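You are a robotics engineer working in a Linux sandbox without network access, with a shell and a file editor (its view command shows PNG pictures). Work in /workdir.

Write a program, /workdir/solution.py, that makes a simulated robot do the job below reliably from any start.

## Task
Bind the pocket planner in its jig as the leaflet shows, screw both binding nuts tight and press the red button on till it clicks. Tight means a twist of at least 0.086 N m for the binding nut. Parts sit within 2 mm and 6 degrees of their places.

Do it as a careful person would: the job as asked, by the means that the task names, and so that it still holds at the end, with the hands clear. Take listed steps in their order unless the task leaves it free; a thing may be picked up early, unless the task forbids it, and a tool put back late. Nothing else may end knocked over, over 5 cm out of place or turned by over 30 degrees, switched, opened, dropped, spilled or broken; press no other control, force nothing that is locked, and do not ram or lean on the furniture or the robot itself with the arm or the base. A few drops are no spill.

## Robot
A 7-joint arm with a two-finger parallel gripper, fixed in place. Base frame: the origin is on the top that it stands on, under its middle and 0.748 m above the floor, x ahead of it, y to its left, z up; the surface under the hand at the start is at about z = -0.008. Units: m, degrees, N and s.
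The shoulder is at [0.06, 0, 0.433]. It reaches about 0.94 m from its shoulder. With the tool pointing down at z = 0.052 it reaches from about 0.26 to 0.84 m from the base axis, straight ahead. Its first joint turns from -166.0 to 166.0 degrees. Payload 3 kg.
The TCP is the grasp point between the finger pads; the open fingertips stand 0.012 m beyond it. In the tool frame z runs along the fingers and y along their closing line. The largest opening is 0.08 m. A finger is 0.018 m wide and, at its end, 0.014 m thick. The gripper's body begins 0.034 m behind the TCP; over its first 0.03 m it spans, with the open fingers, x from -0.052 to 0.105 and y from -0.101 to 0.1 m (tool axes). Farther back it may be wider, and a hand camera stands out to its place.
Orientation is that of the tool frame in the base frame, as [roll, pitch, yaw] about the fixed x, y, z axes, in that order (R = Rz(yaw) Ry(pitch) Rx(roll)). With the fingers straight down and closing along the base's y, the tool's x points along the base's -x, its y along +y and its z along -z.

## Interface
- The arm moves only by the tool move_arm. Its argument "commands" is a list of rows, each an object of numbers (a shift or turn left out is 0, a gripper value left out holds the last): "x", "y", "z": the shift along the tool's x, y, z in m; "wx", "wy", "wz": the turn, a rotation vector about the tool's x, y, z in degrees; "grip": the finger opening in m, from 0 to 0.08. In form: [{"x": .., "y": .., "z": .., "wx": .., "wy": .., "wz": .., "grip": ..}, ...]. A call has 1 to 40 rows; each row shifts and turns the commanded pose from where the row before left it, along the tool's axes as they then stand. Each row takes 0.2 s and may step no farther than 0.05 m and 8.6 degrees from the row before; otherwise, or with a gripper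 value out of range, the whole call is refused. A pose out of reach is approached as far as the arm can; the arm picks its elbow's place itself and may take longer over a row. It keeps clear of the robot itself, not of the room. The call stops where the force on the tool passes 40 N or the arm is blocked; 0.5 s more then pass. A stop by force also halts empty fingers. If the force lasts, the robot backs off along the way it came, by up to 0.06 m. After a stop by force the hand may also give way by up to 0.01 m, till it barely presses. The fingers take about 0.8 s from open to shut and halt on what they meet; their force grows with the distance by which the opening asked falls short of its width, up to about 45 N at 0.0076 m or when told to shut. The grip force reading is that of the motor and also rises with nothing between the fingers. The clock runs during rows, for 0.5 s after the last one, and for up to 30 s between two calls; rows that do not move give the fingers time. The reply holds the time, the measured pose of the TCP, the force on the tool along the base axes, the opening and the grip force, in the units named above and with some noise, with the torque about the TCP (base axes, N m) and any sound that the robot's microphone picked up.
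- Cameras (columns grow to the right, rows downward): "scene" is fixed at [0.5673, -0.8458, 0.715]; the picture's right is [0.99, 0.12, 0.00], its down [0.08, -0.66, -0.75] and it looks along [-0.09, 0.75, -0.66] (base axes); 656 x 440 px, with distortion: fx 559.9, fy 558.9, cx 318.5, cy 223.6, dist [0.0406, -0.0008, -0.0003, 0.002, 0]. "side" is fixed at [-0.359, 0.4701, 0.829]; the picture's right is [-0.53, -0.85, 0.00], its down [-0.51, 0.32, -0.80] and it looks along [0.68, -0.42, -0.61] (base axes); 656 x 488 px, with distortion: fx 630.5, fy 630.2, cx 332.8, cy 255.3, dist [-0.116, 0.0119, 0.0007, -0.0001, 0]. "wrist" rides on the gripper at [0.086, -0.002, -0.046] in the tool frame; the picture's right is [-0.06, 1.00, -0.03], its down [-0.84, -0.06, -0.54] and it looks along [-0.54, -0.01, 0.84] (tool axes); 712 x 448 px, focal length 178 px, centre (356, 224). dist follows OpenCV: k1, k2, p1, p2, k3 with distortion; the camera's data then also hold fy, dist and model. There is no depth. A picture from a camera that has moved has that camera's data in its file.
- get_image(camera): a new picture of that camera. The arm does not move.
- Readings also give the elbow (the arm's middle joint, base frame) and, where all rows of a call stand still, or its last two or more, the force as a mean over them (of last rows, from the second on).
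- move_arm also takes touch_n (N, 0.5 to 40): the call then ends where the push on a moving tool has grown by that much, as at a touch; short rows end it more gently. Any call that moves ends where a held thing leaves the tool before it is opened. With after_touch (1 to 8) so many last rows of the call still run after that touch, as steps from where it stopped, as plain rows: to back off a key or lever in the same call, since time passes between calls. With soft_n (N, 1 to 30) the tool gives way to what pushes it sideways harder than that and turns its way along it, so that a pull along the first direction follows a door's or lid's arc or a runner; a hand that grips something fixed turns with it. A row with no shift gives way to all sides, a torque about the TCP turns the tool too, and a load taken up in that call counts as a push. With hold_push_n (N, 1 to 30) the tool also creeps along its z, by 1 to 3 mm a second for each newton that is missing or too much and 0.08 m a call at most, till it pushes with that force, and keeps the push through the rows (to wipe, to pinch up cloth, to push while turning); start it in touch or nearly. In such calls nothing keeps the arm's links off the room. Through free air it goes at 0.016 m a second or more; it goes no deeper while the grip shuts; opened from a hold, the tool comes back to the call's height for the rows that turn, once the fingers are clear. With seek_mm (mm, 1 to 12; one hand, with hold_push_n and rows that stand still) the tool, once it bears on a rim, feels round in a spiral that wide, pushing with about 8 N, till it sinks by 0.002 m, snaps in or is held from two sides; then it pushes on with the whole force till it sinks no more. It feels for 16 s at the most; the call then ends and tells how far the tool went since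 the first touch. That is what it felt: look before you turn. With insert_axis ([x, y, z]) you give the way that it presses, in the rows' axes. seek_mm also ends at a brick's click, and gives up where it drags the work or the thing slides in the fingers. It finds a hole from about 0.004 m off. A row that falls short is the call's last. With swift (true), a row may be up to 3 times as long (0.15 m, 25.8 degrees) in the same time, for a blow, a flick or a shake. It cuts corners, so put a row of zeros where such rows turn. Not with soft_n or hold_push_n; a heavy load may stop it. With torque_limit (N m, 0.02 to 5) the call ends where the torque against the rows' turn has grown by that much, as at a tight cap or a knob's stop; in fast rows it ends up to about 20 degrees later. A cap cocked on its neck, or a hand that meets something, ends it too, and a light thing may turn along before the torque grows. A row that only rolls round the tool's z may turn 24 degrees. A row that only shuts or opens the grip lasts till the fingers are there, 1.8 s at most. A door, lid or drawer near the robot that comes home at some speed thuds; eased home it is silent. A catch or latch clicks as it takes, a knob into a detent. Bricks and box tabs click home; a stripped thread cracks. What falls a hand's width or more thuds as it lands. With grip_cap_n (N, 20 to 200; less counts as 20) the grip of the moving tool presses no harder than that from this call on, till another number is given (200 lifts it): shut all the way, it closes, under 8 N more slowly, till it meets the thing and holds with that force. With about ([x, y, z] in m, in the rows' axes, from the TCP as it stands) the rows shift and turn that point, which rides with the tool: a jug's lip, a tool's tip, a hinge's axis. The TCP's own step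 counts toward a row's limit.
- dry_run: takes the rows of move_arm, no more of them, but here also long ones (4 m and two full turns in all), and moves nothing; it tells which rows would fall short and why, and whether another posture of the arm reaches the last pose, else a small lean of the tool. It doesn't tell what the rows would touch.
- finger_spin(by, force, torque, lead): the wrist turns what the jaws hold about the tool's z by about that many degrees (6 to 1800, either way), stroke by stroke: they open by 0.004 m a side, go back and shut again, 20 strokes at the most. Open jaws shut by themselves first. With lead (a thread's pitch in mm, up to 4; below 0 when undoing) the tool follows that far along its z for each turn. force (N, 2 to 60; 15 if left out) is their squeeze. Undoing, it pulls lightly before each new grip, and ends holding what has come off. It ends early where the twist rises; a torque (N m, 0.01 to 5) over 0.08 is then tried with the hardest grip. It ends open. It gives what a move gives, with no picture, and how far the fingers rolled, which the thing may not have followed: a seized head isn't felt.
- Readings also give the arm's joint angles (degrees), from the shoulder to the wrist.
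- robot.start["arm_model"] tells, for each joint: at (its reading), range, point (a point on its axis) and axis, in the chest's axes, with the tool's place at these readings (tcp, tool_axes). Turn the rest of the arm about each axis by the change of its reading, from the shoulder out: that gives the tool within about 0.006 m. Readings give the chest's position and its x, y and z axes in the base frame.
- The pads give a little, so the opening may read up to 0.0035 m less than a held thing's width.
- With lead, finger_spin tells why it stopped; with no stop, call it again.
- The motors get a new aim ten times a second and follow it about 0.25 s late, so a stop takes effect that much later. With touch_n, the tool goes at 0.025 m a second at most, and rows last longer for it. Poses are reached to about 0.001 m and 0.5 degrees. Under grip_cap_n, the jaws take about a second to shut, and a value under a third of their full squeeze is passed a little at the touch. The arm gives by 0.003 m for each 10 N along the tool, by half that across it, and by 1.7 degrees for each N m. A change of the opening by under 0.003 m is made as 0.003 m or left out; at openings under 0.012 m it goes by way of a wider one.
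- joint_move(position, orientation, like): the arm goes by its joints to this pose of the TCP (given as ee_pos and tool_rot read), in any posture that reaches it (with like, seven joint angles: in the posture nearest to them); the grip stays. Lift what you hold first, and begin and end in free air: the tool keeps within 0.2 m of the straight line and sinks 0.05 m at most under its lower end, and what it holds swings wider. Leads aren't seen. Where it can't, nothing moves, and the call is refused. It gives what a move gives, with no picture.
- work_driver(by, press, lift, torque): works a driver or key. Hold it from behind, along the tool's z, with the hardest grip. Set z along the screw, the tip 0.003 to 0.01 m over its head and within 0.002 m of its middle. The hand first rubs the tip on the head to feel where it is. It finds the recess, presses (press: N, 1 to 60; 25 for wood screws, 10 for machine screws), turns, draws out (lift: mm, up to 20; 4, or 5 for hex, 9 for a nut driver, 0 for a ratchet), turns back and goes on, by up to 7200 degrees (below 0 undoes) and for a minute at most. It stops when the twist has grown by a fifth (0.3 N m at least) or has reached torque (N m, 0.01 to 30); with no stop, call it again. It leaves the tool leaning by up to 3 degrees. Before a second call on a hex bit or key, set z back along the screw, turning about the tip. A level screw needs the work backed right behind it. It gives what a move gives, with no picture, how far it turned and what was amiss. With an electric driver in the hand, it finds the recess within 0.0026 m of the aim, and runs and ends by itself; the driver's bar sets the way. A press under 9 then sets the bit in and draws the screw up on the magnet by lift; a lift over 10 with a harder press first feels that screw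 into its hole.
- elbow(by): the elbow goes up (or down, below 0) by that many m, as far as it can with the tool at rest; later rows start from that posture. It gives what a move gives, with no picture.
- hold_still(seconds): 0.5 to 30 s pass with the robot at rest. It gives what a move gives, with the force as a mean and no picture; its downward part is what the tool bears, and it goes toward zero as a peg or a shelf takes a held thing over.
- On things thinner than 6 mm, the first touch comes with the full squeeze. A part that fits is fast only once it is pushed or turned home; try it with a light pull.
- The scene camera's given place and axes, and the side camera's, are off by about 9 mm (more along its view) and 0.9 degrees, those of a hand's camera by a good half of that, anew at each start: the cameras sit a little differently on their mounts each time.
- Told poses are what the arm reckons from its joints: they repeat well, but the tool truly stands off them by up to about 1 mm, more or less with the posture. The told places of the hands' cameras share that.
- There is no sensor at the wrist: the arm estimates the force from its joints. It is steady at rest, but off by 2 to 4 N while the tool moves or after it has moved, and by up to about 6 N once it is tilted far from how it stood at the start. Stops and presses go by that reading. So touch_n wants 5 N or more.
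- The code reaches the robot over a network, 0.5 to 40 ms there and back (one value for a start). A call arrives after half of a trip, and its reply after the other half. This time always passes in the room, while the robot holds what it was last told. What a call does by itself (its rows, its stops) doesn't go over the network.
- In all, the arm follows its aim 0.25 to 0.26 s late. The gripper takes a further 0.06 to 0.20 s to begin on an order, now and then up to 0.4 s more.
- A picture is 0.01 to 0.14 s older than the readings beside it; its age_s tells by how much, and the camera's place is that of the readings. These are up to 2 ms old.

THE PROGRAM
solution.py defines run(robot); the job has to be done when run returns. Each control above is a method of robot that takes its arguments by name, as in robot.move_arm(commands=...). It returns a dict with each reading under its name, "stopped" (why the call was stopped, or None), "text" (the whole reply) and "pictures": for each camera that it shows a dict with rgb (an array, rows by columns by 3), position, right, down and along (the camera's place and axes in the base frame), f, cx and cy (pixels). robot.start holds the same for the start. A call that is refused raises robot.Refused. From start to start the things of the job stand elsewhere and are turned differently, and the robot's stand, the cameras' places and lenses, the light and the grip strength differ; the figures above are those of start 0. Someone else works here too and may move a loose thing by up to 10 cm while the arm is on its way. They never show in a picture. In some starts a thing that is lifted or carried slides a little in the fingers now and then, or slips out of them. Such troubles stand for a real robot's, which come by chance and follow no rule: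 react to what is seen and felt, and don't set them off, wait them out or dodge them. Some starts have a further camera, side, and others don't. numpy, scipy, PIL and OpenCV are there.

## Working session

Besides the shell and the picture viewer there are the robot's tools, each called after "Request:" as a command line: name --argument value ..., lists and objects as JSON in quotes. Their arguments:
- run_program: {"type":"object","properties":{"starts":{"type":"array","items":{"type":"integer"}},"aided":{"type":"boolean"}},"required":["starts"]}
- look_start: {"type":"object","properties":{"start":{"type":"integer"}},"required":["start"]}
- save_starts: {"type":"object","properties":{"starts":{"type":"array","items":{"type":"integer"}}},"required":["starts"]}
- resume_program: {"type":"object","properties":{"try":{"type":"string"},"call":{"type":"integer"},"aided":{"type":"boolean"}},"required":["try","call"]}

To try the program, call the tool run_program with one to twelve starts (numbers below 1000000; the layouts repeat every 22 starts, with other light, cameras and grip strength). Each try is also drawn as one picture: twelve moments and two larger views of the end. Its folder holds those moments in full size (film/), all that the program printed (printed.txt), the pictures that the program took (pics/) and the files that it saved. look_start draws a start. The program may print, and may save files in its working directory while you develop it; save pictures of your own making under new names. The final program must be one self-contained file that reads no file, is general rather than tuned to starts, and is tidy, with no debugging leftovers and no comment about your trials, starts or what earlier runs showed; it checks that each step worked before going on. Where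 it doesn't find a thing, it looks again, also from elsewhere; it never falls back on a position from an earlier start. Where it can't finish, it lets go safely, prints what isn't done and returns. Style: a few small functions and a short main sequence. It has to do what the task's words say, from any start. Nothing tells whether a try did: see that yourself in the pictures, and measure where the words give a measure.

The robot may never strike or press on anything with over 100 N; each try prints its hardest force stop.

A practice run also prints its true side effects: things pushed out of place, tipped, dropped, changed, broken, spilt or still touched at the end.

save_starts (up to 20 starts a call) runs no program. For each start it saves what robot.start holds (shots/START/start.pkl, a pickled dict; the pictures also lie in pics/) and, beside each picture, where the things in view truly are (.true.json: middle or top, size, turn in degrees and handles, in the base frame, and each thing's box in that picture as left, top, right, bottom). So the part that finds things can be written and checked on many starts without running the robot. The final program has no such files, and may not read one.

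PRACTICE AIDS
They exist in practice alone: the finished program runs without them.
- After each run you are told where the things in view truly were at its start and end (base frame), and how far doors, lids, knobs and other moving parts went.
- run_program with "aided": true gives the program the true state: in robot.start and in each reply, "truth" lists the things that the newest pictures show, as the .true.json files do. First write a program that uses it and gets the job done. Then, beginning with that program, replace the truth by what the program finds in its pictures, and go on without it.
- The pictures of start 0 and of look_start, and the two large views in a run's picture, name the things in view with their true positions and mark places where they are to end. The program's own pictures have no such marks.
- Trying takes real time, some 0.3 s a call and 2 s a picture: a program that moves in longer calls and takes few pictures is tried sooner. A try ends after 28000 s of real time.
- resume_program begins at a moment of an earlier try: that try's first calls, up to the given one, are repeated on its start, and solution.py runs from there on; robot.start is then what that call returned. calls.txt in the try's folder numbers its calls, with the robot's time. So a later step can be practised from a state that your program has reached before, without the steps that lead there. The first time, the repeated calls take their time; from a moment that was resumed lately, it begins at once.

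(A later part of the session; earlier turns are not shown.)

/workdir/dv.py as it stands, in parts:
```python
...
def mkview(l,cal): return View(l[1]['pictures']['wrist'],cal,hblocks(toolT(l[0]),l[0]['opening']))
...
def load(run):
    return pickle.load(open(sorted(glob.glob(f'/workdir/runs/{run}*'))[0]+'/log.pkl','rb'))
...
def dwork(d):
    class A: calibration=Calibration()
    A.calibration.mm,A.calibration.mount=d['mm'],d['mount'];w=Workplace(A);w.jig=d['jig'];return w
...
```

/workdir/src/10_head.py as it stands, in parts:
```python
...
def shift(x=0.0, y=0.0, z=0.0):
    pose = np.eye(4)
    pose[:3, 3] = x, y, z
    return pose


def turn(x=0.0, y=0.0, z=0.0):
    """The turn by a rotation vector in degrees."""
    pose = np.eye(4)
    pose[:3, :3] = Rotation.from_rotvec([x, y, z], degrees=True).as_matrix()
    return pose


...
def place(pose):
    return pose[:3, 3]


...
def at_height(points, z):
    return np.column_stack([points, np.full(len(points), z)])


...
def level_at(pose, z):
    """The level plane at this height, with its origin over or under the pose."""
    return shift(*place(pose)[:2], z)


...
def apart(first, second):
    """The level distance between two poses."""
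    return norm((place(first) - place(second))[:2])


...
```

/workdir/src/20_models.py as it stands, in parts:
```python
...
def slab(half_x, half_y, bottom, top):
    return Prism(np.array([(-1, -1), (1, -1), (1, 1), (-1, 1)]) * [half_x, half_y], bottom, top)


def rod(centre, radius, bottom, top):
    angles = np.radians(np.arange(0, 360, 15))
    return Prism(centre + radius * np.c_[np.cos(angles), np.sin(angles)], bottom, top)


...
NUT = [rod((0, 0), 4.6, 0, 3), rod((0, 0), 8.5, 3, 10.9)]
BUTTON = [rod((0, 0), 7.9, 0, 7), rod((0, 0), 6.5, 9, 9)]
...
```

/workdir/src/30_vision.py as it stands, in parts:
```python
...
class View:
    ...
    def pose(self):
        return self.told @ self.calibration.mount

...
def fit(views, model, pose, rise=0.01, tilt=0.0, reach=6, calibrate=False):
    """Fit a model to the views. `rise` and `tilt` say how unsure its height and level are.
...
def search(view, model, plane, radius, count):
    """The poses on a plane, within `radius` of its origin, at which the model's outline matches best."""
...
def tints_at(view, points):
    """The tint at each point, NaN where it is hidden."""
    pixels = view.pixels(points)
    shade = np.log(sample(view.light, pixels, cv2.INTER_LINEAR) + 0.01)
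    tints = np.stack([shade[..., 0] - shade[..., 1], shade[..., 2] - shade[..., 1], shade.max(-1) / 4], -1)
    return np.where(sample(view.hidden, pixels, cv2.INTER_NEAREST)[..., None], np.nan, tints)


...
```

View /workdir/tmp/a.png

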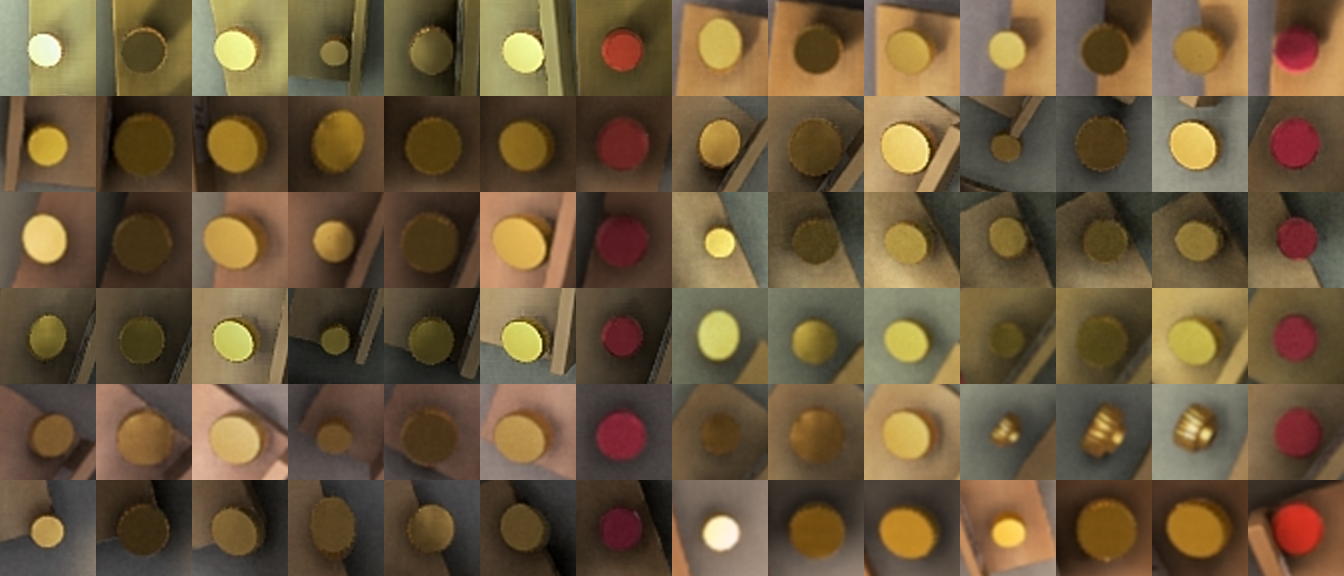

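```bash
cd /workdir && cat > tmp/ft.py <<'E'
from dv import *
np.set_printoptions(precision=1)
D=pickle.load(open('tmp/D.pkl','rb'))
def see_fittings(views, model, mid, planes, radius):
    fits=[];mm=views[0].calibration.mm
    for view,plane in product(views,planes):
        for shape,attitudes in ((rod((0,0),8.2,0,3),(0,180)),(slab(8.2,4.2,0,3),(90,-90))):
            for guess,att in product(search(view,[shape],plane,radius,5),attitudes):
                f=fit(views,model,guess@turn(x=att)@shift(z=-mid*mm),reach=4)
                fits.append((f,att))
    return fits
if __name__=='__main__':
  for s,d in sorted(D.items()):
    if len(d['fit'])<7: continue
    w=dwork(d);V=[mkview(l,w.arm.calibration) for l in d['fit']]
    T=[t for t in d['fit'][0][1]['truth'] if t['name'] in('binding nut','cover button')]
    c=shift(*np.mean([t['centre'] for t in T],0));views=[V[2],V[4]];t0=time.time()
    F=see_fittings(views,NUT,7,[level_at(c,w.desk+z) for z in(.007,.015)],.13)
    who=lambda f:min(range(3),key=lambda k:norm(place(f.pose@shift(z=.005))[:2]-T[k]['centre'][:2])) if min(norm(place(f.pose@shift(z=.005))[:2]-t['centre'][:2]) for t in T)<.008 else 3
    line=''
    for k in range(4):
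        G=[(f,a) for f,a in F if who(f)==k]
        if not G: line+=' | none';continue
        f,a=max(G,key=lambda e:e[0].whole)
        line+=' | '+'/'.join(str(int(100*max([f.whole for f,b in G if abs(b)==x] or [0]))) for x in(0,180,90))
        if k<2: line+=' %s'%(1e3*(place(f.pose@shift(z=5.45*w.mm))-T[k]['centre']))
    print(s,'b%d'%(1e3*apart(views[0].pose,views[1].pose)),line,'%.0fs'%(time.time()-t0))
E
python3 - < tmp/ft.py
```

```text
0 b76  | 78/43/28 [-0.4 -1.  -1.5] | 82/48/52 [ 1.  -0.7 -1.3] | 71/51/43 | 47/32/44 3s
1 b74  | 79/47/32 [-0.1  0.1  1.2] | 73/49/48 [ 0.9 -1.1 -0.9] | 67/47/31 | 54/46/46 3s
2 b76  | 87/52/0 [ 1.7 -1.8 -4.9] | 80/59/0 [-0.3  0.6  0.5] | 61/42/0 | 43/35/45 3s
4 b136  | 100/55/60 [  4.9  -2.5 -10.1] | 100/52/44 [ 2.9 -3.1 -8.3] | 74/61/25 | 39/30/39 3s
5 b34  | 88/49/0 [-1.5 -1.  -2.5] | 76/39/0 [-1.3 -1.8 -3.2] | 81/54/66 | 37/36/42 3s
6 b74  | 78/51/0 [ 0.9  1.  -0.9] | 87/50/0 [-0.1 -0.2 -0. ] | 60/44/0 | 46/36/51 3s
12 b106  | 86/49/0 [0.9 0.  1.1] | 96/41/53 [ 1.9 -0.2 -0.8] | 70/54/47 | 53/51/48 3s
16 b85  | 79/40/0 [ 1.5 -0.1 -0.8] | 73/46/0 [ 2.   0.1 -0.5] | 78/56/0 | 76/31/46 3s
17 b123  | 83/50/0 [ 0.8 -0.5 -0.4] | 81/50/30 [ 1.  -1.4 -0.7] | 68/51/0 | 43/33/46 3s
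19 b100  | 75/43/30 [-0.1  0.2 -0.2] | 53/43/61 [-0.6 -0.1  0.8] | 57/38/39 | 40/32/40 3s
20 b76  | 86/48/22 [ 0.7  1.  -2.1] | 100/56/0 [ 2.5 -0.7 -5.8] | 69/44/0 | 51/36/57 3s
21 b71  | 77/43/0 [ 0.3  0.8 -0.6] | 86/51/0 [-0.5  0.2 -0.3] | 54/46/0 | 35/29/40 3s
```

```bash
cd /workdir && python3 - <<'E'
from dv import *
np.set_printoptions(precision=2)
D=pickle.load(open('tmp/D.pkl','rb'));C=[]
for s,d in sorted(D.items()):
    if len(d['fit'])<7: continue
    w=dwork(d);V=[mkview(l,w.arm.calibration) for l in d['fit']]
    for k,t in enumerate([t for t in d['fit'][0][1]['truth'] if t['name'] in('binding nut','cover button')]):
        if t['tilt']<5: C.append((w,V,t,k))
for name,ms in (('binding nut',[[rod((0,0),4.6,0,b),rod((0,0),r,b,tp)] for r,b,tp in((8.5,3,10.9),(8.7,3,10.9),(8.9,3,10.9),(8.7,4,10.9),(8.7,4,10.4),(8.5,4,10.4),(8.3,4,10.9))]),('cover button',[[rod((0,0),r,b,tp)] for r,b,tp in((7.9,0,7),(7.9,0,8),(7.6,0,8.5),(7.6,1,8),(7.3,0,9))]+[BUTTON])):
  for m in ms:
    R=[]
    for w,V,t,k in C:
        if t['name']!=name: continue
        g=shift(*t['centre'][:2],t['foot_top_z'][0]);f=fit(V[1+2*k:3+2*k],m,g,reach=3);R.append([*(place(f.pose)-place(g))*1e3,f.whole])
    print(name[:3],round(float(m[-1].outline[0,0]),1),m[-1][1:3],np.mean(R,0),np.std(R,0),np.min(R,0)[3].round(2))
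for name in 'binding nut','cover button':
    X=np.array([[np.nanmedian(tints_at(v,t['centre']+at_height(list(product((-.003,0,.003),repeat=2)),.004)),0) for v in V[1+2*k:3+2*k]] for w,V,t,k in C if t['name']==name]).reshape(-1,3);print(name,np.percentile(X,[0,10,50,90,100],axis=0).T)
E
```

```text
bin 8.5 (3, 10.9) [ 0.4  -0.08 -0.32  0.86] [0.69 0.7  1.27 0.07] 0.71
bin 8.7 (3, 10.9) [ 0.43 -0.13 -0.89  0.77] [0.71 0.67 1.23 0.07] 0.61
bin 8.9 (3, 10.9) [ 0.51 -0.16 -1.53  0.71] [0.76 0.67 1.37 0.1 ] 0.52
bin 8.7 (4, 10.9) [ 0.38 -0.06 -1.02  0.79] [0.66 0.66 1.06 0.08] 0.65
bin 8.7 (4, 10.4) [ 0.37 -0.05 -0.57  0.8 ] [0.66 0.65 1.04 0.08] 0.65
bin 8.5 (4, 10.4) [ 0.38 -0.08  0.08  0.85] [0.71 0.67 1.26 0.08] 0.71
bin 8.3 (4, 10.9) [ 0.38 -0.01  0.1   0.89] [0.74 0.61 1.05 0.06] 0.79
cov 7.9 (0, 7) [ 0.25 -0.49 -0.7   0.79] [0.65 0.48 1.26 0.09] 0.63
cov 7.9 (0, 8) [ 0.29 -0.52 -1.53  0.78] [0.78 0.46 1.41 0.08] 0.65
cov 7.6 (0, 8.5) [ 0.04 -0.58 -1.25  0.78] [0.75 0.44 1.47 0.08] 0.61
cov 7.6 (1, 8) [-0.02 -0.49 -0.77  0.78] [0.76 0.5  1.2  0.11] 0.52
cov 7.3 (0, 9) [-0.16 -0.65 -0.73  0.78] [0.72 0.41 1.36 0.06] 0.67
cov 6.5 (9, 9) [ 0.25 -0.12  0.31  0.73] [0.6  0.46 1.   0.08] 0.63
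binding nut [[-0.04  0.16  0.48  0.69  0.8 ]
 [-2.35 -1.86 -1.32 -1.03 -0.79]
 [-0.77 -0.66 -0.38 -0.08 -0.02]]
cover button [[ 1.59  1.81  2.06  2.46  2.87]
 [-0.67 -0.5   0.24  0.47  0.57]
 [-0.59 -0.53 -0.34 -0.06 -0.03]]
```

```bash
cd /workdir && ls && wc -l src/*.py && cat src/10_head.py src/20_models.py src/30_vision.py
```

```text
build.sh
crop.py
dv.py
e1.py
e2.py
e3.py
e4.py
e5.py
e6.py
e7.py
e8.py
ed.py
ev.sh
exp_base.py
jt.py
lg.sh
logwrap.py
mfit.py
mkres.py
mont.py
old
pics
pics.py
runs
shots
slips.py
sm.sh
solution.py
src
start0
t1.py
t10.py
t11.py
t2.py
t3.py
t4.py
t5.py
t6.py
t7.py
t8.py
t9.py
tail.py
tmp
truth.py
vt.py
   91 src/10_head.py
   53 src/20_models.py
  273 src/30_vision.py
  170 src/40_arm.py
  215 src/50_place.py
  337 src/60_sheets.py
   12 src/90_main.py
 1151 total
"""Bind the pocket planner: stack it in the jig, screw on the nuts, press on the button.

Every part is measured by fitting the edges of a small model to the hand camera's pictures.
Poses are 4 x 4 matrices in metres. Models are in nominal millimetres, with z up from the
part's underside; their true scale is measured together with the camera's mount.
"""
from collections import namedtuple
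from contextlib import suppress
from itertools import islice, product

import cv2
import numpy as np
from numpy.linalg import inv, norm
from scipy.optimize import linear_sum_assignment
from scipy.spatial.transform import Rotation


class Trouble(Exception):
    """A step did not work."""


# ---------------------------------------------------------------- geometry

def shift(x=0.0, y=0.0, z=0.0):
    pose = np.eye(4)
    pose[:3, 3] = x, y, z
    return pose


def turn(x=0.0, y=0.0, z=0.0):
    """The turn by a rotation vector in degrees."""
    pose = np.eye(4)
    pose[:3, :3] = Rotation.from_rotvec([x, y, z], degrees=True).as_matrix()
    return pose


def apply(pose, points):
    return np.asarray(points, float) @ pose[:3, :3].T + pose[:3, 3]


def place(pose):
    return pose[:3, 3]


def rotvec(pose):
    return Rotation.from_matrix(pose[:3, :3]).as_rotvec(degrees=True)


def bearing(vector):
    return np.degrees(np.arctan2(vector[1], vector[0]))


def heading(pose):
    return bearing(pose[:2, 0])


def unit(vectors):
    return vectors / (norm(vectors, axis=-1, keepdims=True) + 1e-12)


def at_height(points, z):
    return np.column_stack([points, np.full(len(points), z)])


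def levelled(pose):
    return shift(*place(pose)) @ turn(z=heading(pose))


def level_at(pose, z):
    """The level plane at this height, with its origin over or under the pose."""
    return shift(*place(pose)[:2], z)


def slant(pose):
    return np.degrees(np.arccos(np.clip(pose[2, 2], -1, 1)))


def apart(first, second):
    """The level distance between two poses."""
    return norm((place(first) - place(second))[:2])


def raised(pose, height):
    return shift(z=height) @ pose


def spun(pose, angle):
    """The pose turned about the upright through itself."""
    return shift(*place(pose)) @ turn(z=angle) @ shift(*-place(pose)) @ pose


# ---------------------------------------------------------------- models

Prism = namedtuple("Prism", "outline bottom top solid", defaults=[True])


def slab(half_x, half_y, bottom, top):
    return Prism(np.array([(-1, -1), (1, -1), (1, 1), (-1, 1)]) * [half_x, half_y], bottom, top)


def rod(centre, radius, bottom, top):
    angles = np.radians(np.arange(0, 360, 15))
    return Prism(centre + radius * np.c_[np.cos(angles), np.sin(angles)], bottom, top)


def inside(prism, points):
    """Whether a point lies in or under the box round the prism."""
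    low, high = prism.outline.min(0) - 1, prism.outline.max(0) + 1
    return ((points > [*low, -np.inf]) & (points < [*high, prism.top])).all(1).any()


def punched(thickness):
    holes = [Prism(rod(post, 3.35, 0, 0).outline[::-1], 0, thickness, False) for post in POSTS]
    return [slab(27.75, 49.7, 0, thickness)] + holes


def posts(bottom):
    return [prism for post in POSTS for prism in (rod(post, 2.48, bottom, 40.9), rod(post, 1.46, POST_TOP, POST_TOP))]


def guide(side_x, side_y):
    corner = [(28.9, 37), (34.4, 37), (34.4, 56.4), (17, 56.4), (17, 50.9), (28.9, 50.9)]
    return Prism((np.array(corner) * [side_x, side_y])[::side_x * side_y], -8, 5)


POSTS, STUD = [(-19, 30), (-19, -30)], (12, 0)
GUIDE_TOP, POST_SHOULDER, POST_TOP = 5, 33.4, 42.2
JIG = [slab(59.55, 79.6, -25.3, -8.15), slab(22.7, 44.7, -8, 0)] + [guide(*s) for s in product((1, -1), (1, -1))]
BACK = [slab(27.75, 49.7, 0, 3)] + posts(3)
FRONT = punched(3) + [rod(STUD, 3, 3, 6.5)]
PAGE, DIVIDER = punched(4), punched(1.5)
NUT = [rod((0, 0), 4.6, 0, 3), rod((0, 0), 8.5, 3, 10.9)]
BUTTON = [rod((0, 0), 7.9, 0, 7), rod((0, 0), 6.5, 9, 9)]

# Rough tints: log of red / green, log of blue / green, a quarter of the log of brightness.
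TINTS = {"cover": (-0.3, 0.3, -0.55), "page": (0.1, -0.1, -0.05), "pink": (1.05, 0.2, -0.1),
         "purple": (0.65, 0.8, -0.2), "green": (-0.6, -1.1, -0.2), "yellow": (0.3, -1.8, -0.1),
         "orange": (1.0, -1.45, -0.1)}
DIVIDERS = list(TINTS)[2:]
# The directions of those tints, in degrees, as the leaflet prints them.
INKS = {"pink": 16, "purple": 59, "green": -124, "yellow": -77, "orange": -40, "cover": 110}
Part = namedtuple("Part", "name colour model")


# ---------------------------------------------------------------- seeing

class Calibration:
    """How the hand camera truly sits, and how many metres a model's millimetre is."""

    def __init__(self):
        self.mount, self.mm = np.eye(4), 0.001


class View:
    """A picture and its camera; `blocks` are corner sets of what hides the scene in it."""

    def __init__(self, picture, calibration, blocks=()):
        self.rgb, self.focal, self.calibration = picture["rgb"], picture["f"], calibration
        self.centre = np.array([picture["cx"], picture["cy"]]) - 0.5
        self.told = shift(*picture["position"])
        axes = np.c_[picture["right"], picture["down"], picture["along"]]
        self.told[:3, :3] = Rotation.from_matrix(axes).as_matrix()
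        self.light = cv2.GaussianBlur((self.rgb.astype(np.float32) / 255) ** 2.2, (0, 0), 0.6)
        self.hidden = np.pad(np.zeros_like(self.rgb[3:-3, 3:-3, 0]), 3, constant_values=1)
        for corners in blocks:
            self.paint(self.hidden, corners, 5)

    @property
    def pose(self):
        return self.told @ self.calibration.mount

    def pixels(self, points):
        local = apply(inv(self.pose), points)
        return local[..., :2] / np.maximum(local[..., 2:], 0.005) * self.focal + self.centre

    def rays(self, pixels):
        return unit(at_height((pixels - self.centre) / self.focal, 1)) @ self.pose[:3, :3].T

    def paint(self, mask, points, rim):
        hull = cv2.convexHull(np.round(self.pixels(points)).astype(np.int32))
        cv2.fillConvexPoly(mask, hull, 1)
        cv2.polylines(mask, [hull], True, 1, rim)


def sample(image, pixels, how=cv2.INTER_CUBIC):
    grid = pixels.astype(np.float32).reshape(len(pixels), -1, 2)
    values = cv2.remap(image, grid, None, how, borderMode=cv2.BORDER_REPLICATE)
    return values.reshape(pixels.shape[:-1] + image.shape[2:])


def prism_edges(view, prism, frame):
    """Rows of point, direction and doubt (pixels) along the edges that face the camera."""
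    eye = apply(inv(frame), place(view.pose))
    corners, height = prism.outline, prism.top - prism.bottom
    sides = np.roll(corners, -1, 0) - corners
    faces = ((eye[:2] - corners) * sides[:, ::-1]) @ [1, -1] > 0
    counts = np.maximum(norm(sides, axis=1) // 2.5, 1).astype(int)
    side = np.repeat(np.arange(len(sides)), counts)
    spots = corners[side] + sides[side] * np.concatenate([(np.arange(n) + 0.5) / n for n in counts])[:, None]
    top, bottom = at_height(spots, prism.top), at_height(spots, prism.bottom)
    along = at_height(unit(sides[side]), 0)
    wall = abs(unit(np.cross(top - eye, along))[:, 2]) * height * view.focal / norm(top - eye, axis=1)
    wall *= faces[side]
    if not prism.solid:
        exits = spots + (eye[:2] - spots) * height / eye[2] - corners.mean(0)
        wall *= norm(exits, axis=1) < norm(spots - corners.mean(0), axis=1)
    wide, sharp = wall > 3, np.zeros(len(wall))
    rows = [np.c_[top, along, sharp][wide | (wall == 0) & (faces[side] | (eye[2] > prism.top))], np.c_[bottom, along, sharp][wide],
            np.c_[(top + bottom) / 2, along, wall / 2][~wide & (wall > 0)]]
    for i in np.nonzero(faces != np.roll(faces, 1))[0] if wall.max() > 6 and prism.solid else ():
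        rows += [[[*corners[i], z, 0, 0, 1, 0]] for z in np.arange(prism.bottom + 2, prism.top - 1, 2)]
    return np.vstack(rows)


def model_edges(view, model, pose):
    """The unhidden edge points of a model: places, directions, doubts and prism numbers."""
    if (inv(pose) @ view.pose)[2, 3] < 0:
        pose = pose @ turn(x=180)
        model = [prism._replace(bottom=-prism.top, top=-prism.bottom) for prism in reversed(model)]
    frame = pose @ np.diag([view.calibration.mm] * 3 + [1])
    hidden, rows = view.hidden.copy(), []
    for number, prism in reversed(list(enumerate(model))):
        edges = prism_edges(view, prism, frame)
        if len(edges):
            edges = edges[sample(hidden, view.pixels(apply(frame, edges[:, :3])), cv2.INTER_NEAREST) == 0]
        rows.append(at_height(edges, number))
        if prism.solid:
            view.paint(hidden, apply(frame, prism_corners(prism)), 3)
    rows = np.vstack(rows)
    return apply(frame, rows[:, :3]), rows[:, 3:6] @ pose[:3, :3].T, rows[:, 6], rows[:, 7]


def prism_corners(prism):
    return np.vstack([at_height(prism.outline, z) for z in (prism.bottom, prism.top)])


def find_edges(view, points, directions, reach):
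    """Seek each edge across its direction: unit normals, offsets (NaN for none) and contrasts."""
    pixels = view.pixels(points)
    along = unit(view.pixels(points + 1e-4 * directions) - pixels)
    across, steps = along[:, ::-1] * [-1, 1], np.arange(-reach - 1, reach + 1.1, 0.5)
    line = pixels[:, None] + across[:, None] * steps[:, None]
    before, middle, after = (sample(view.light, line + k * along[:, None]) for k in (-1, 0, 1))
    profile = np.maximum(before + middle + after, 0) / 3
    slope = profile[:, 2:] - profile[:, :-2]
    rise, level = norm(slope, axis=2), profile[:, 2:-2].mean(2) + 0.004
    left, peak, right = rise[:, :-2], rise[:, 1:-1], rise[:, 2:]
    strength = peak / level ** 0.55
    good = (peak >= left) & (peak > right) & (strength > 0.03) & (peak > norm(after - before, axis=2)[:, 2:-2])
    merit = good * np.sqrt(strength) * np.exp(-0.5 * (steps[2:-2] / reach) ** 2)
    best = np.arange(len(points)), merit.argmax(1)
    offsets = steps[2:-2] + 0.25 * (left - right) / np.minimum(left - 2 * peak + right, -1e-9)
    contrast = np.tanh(2 * slope[:, 1:-1].mean(2) / level)
    return across, np.where(good[best], offsets[best], np.nan), contrast[best]


def edge_equations(view, model, pose, reach):
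    """Rows of: slopes by pose (6), camera mount (6), scale and glare; offset, doubt, prism."""
    points, directions, doubts, numbers = model_edges(view, model, pose)
    if not len(points):
        return np.zeros((0, 17))
    across, offsets, contrast = find_edges(view, points, directions, reach)
    local, arms = apply(inv(view.pose), points), points - place(pose)
    pull = np.c_[across, -(across * local[:, :2]).sum(1) / local[:, 2]] * view.focal / local[:, 2:]
    world = pull @ view.pose[:3, :3].T
    return np.c_[world, np.radians(np.cross(arms, world)), -pull, np.radians(np.cross(pull, local)),
                 (arms * world).sum(1), -contrast, offsets + 0.1 * contrast, doubts, numbers]


Fit = namedtuple("Fit", "pose body detail whole")


def fit(views, model, pose, rise=0.01, tilt=0.0, reach=6, calibrate=False):
    """Fit a model to the views. `rise` and `tilt` say how unsure its height and level are.

    The result tells which share of the edges was found: of its body, of its details and of the whole.
    """
    calibration = views[0].calibration
    freedom = np.r_[0.02, 0.02, rise, tilt, tilt, 20, np.repeat([0.005, 1, 0.05], [3, 3, 1]) * calibrate, 0.1]
    total = np.zeros(14)
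    for span in np.round(2 * np.geomspace(reach, 1.5, 6)) / 2:
        rows = np.vstack([edge_equations(view, model, pose, span) for view in views])
        found = rows[np.isfinite(rows[:, 14])]
        slopes, offsets, step = found[:, :14] * freedom, found[:, 14], np.zeros(14)
        for spread in np.geomspace(span, span / 5, 5):
            weighted = slopes.T / (spread ** 2 + found[:, 15] ** 2 + (offsets - slopes @ step) ** 2) / 4
            step = np.linalg.solve(weighted @ slopes + np.eye(14), weighted @ offsets - total)
        total[:13] += step[:13]
        step = step * freedom
        pose = shift(*place(pose) + step[:3]) @ turn(*step[3:6]) @ shift(*-place(pose)) @ pose
        calibration.mount = calibration.mount @ shift(*step[6:9]) @ turn(*step[9:12])
        calibration.mm *= 1 + step[12]
    hits = abs(rows[:, 14] - rows[:, 13] * step[13]) < 0.65 + rows[:, 15] + 0.0002 * norm(rows[:, :3], axis=1)
    body = rows[:, 16] == 0
    return Fit(pose, *(hits[some].sum() / max(some.sum(), 20) for some in (body, ~body, body | ~body)))


def edge_field(view, plane, steps):
    """The edges on a grid in a plane, as complex numbers with doubled angles."""
    points = apply(plane, np.stack([*np.meshgrid(steps, steps), np.zeros((len(steps),) * 2)], -1))
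    pixels = view.pixels(points)
    shade = cv2.GaussianBlur(np.log(sample(view.light, pixels, cv2.INTER_LINEAR) + 0.01), (0, 0), 1)
    slope = cv2.Sobel(shade, -1, 1, 0) + 1j * cv2.Sobel(shade, -1, 0, 1)
    slope = (slope - 0.6 * slope.mean(2, keepdims=True)) ** 2
    return slope.sum(2) / (abs(slope).sum(2) + 0.05) * (sample(view.hidden, pixels, cv2.INTER_NEAREST) == 0)


def search(view, model, plane, radius, count):
    """The poses on a plane, within `radius` of its origin, at which the model's outline matches best."""
    mm, body = view.calibration.mm, model[0]
    size = norm(body.outline, axis=1).max()
    half = int(np.clip(size / 1.6, 10, 50))
    pitch = size * mm / half
    steps = np.arange(-radius - size * mm, radius + size * mm, pitch)
    field = edge_field(view, plane @ shift(z=body.top * mm), steps)
    field = np.dstack([field.real, field.imag]).astype(np.float32)
    outline = body.outline @ [1, 1j] * mm / pitch
    sides = np.roll(outline, -1) - outline
    spots = outline + sides * np.linspace(0.05, 0.95, 24)[:, None]
    yaws, scores = np.arange(0, 180 if len(outline) == 4 else 1, 3), []
    for spin in np.exp(1j * np.radians(yaws)):
        kernel, cells = np.zeros((2 * half + 1,) * 2, complex), np.round(spots * spin) + half * (1 + 1j)
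        np.add.at(kernel, (cells.imag.astype(int), cells.real.astype(int)), -(sides * spin / abs(sides)) ** 2)
        kernel = np.dstack([kernel.real, kernel.imag]).astype(np.float32) / spots.size
        scores.append(cv2.matchTemplate(field, kernel, cv2.TM_CCORR))
    best, which = np.max(scores, 0), np.argmax(scores, 0)
    peaks = np.argwhere((best == cv2.dilate(best, np.ones((7, 7)))) & (best > 0.25))
    peaks = sorted(map(tuple, peaks), key=lambda peak: -best[peak])[:count]
    return [plane @ shift(steps[j + half], steps[i + half]) @ turn(z=yaws[which[i, j]]) for i, j in peaks]


def quality(found):
    return found.body + found.detail


def both_ways(poses):
    return [pose @ turn(z=flip) for pose in poses for flip in (0, 180)]


def tints_at(view, points):
    """The tint at each point, NaN where it is hidden."""
    pixels = view.pixels(points)
    shade = np.log(sample(view.light, pixels, cv2.INTER_LINEAR) + 0.01)
    tints = np.stack([shade[..., 0] - shade[..., 1], shade[..., 2] - shade[..., 1], shade.max(-1) / 4], -1)
    return np.where(sample(view.hidden, pixels, cv2.INTER_NEAREST)[..., None], np.nan, tints)


def sheet_tint(view, pose):
    """The tint of a sheet's face, and how patchy the face is."""
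    face = at_height(list(product(range(-12, 21, 4), range(-42, 43, 6))), 2) * view.calibration.mm
    tints = tints_at(view, apply(pose, face))
    tints = tints[np.isfinite(tints[:, 0])]
    if len(tints) < len(face) / 2:
        return np.zeros(3), np.inf
    tint = np.median(tints, 0)
    return tint, np.percentile(norm((tints - tint)[:, :2], axis=1), 70) / (1 + norm(tint[:2]))


def see_sheets(views, plane, radius):
    """Fits and tints of the sheets in some distant views, each sheet once."""
    seen, kept = [], []
    for view in views:
        for guess in search(view, PAGE, plane, radius, 24):
            found = max((fit([view], DIVIDER, pose, tilt=4, reach=3) for pose in both_ways([guess])), key=quality)
            seen.append((found, *sheet_tint(view, found.pose)))
    for found, tint, patchy in sorted(seen, key=lambda entry: -quality(entry[0]) - entry[0].body):
        if found.body > 0.7 and patchy < 0.2 and all(apart(found.pose, f.pose) > 0.03 for f, _ in kept):
            kept.append((found, tint))
    return kept


def stereo_points(first, second):
    """Where the features that two views share are."""
    sift = cv2.SIFT_create(contrastThreshold=0.02)
    (spots, looks), (twins, twin_looks) = (sift.detectAndCompute(v.rgb, 1 - v.hidden) for v in (first, second))
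    pairs = [a for a, b in cv2.BFMatcher().knnMatch(looks, twin_looks, k=2) if a.distance < 0.8 * b.distance]
    rays = first.rays(np.array([spots[pair.queryIdx].pt for pair in pairs]))
    others = second.rays(np.array([twins[pair.trainIdx].pt for pair in pairs]))
    base, normals = place(second.pose) - place(first.pose), np.cross(rays, others)
    depths = (np.cross(base, others) * normals).sum(1) / (normals ** 2).sum(1)
    return (place(first.pose) + rays * depths[:, None])[(abs(unit(normals) @ base) < 0.003) & (depths > 0.1)]


def leaning_plane(points, desk):
    """The leaning plane that holds the most points: origin on the desk, y up it, z out of its face."""
    a, b, c = points[np.random.default_rng(0).integers(len(points), size=(3, 1000))]
    normals = unit(np.cross(b - a, c - a))
    near = (abs(((points[:, None] - a) * normals).sum(2)) < 0.004) & (abs(abs(normals[:, 2]) - 0.5) < 0.3)
    face = points[near[:, near.sum(0).argmax()]]
    if len(face) < 20:
        return None
    normal = np.linalg.svd(face - face.mean(0))[2][2]
    normal *= np.sign(normal[2])
    pose = shift(*face.mean(0)) @ turn(z=bearing(normal) + 90) @ turn(x=np.degrees(np.arccos(normal[2])))
    return pose @ shift(y=(desk - pose[2, 3]) / pose[2, 1])


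def read_dividers(views, leaflet):
    """The colours that steps 4, 6, 8, 10 and 12 add after the cover of step 2, or None if they can't be read."""
    steps = np.array([(0, 0.248), (0.142, 0.248), (-0.142, 0.159), (0, 0.159), (0.142, 0.159), (-0.142, 0.248)])
    patches = (steps[:, None] + list(product((-0.005, 0, 0.005), repeat=2))).reshape(-1, 2)
    paper = apply(leaflet, at_height(list(product(np.arange(-0.1, 0.1, 0.01), np.arange(0.1, 0.28, 0.01))), 0))
    whites = [np.nanmedian(tints_at(view, paper), 0) for view in views]
    inks, readings = np.exp(1j * np.radians(list(INKS.values()))), {}
    for size, y in product(np.arange(0.8, 1.21, 0.025), np.arange(-0.012, 0.013, 0.004)):
        points = apply(leaflet, [at_height(patches * size + (x, y), 0) for x in np.arange(-0.2, 0.25, 0.004)])
        hues = np.nan_to_num([tints_at(view, points) - white for view, white in zip(views, whites)]) @ [1, 1j, 0]
        costs = abs((hues / np.maximum(abs(hues), 0.8)).reshape(len(views), -1, 6, 9, 1) - inks).mean(3)
        for cost in costs.min(0):
            order = tuple(linear_sum_assignment(cost[:5, :5])[1])
            readings[order] = min(readings.get(order, 1), cost[range(6), [*order, 5]].mean())
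    order = min(readings, key=readings.get)
    best, second = sorted([*readings.values(), 1])[:2]
    say('read', round(best, 2), round(second, 2), np.array(order))
    return [DIVIDERS[index] for index in order] if best < min(0.4, second - 0.1) else None
```

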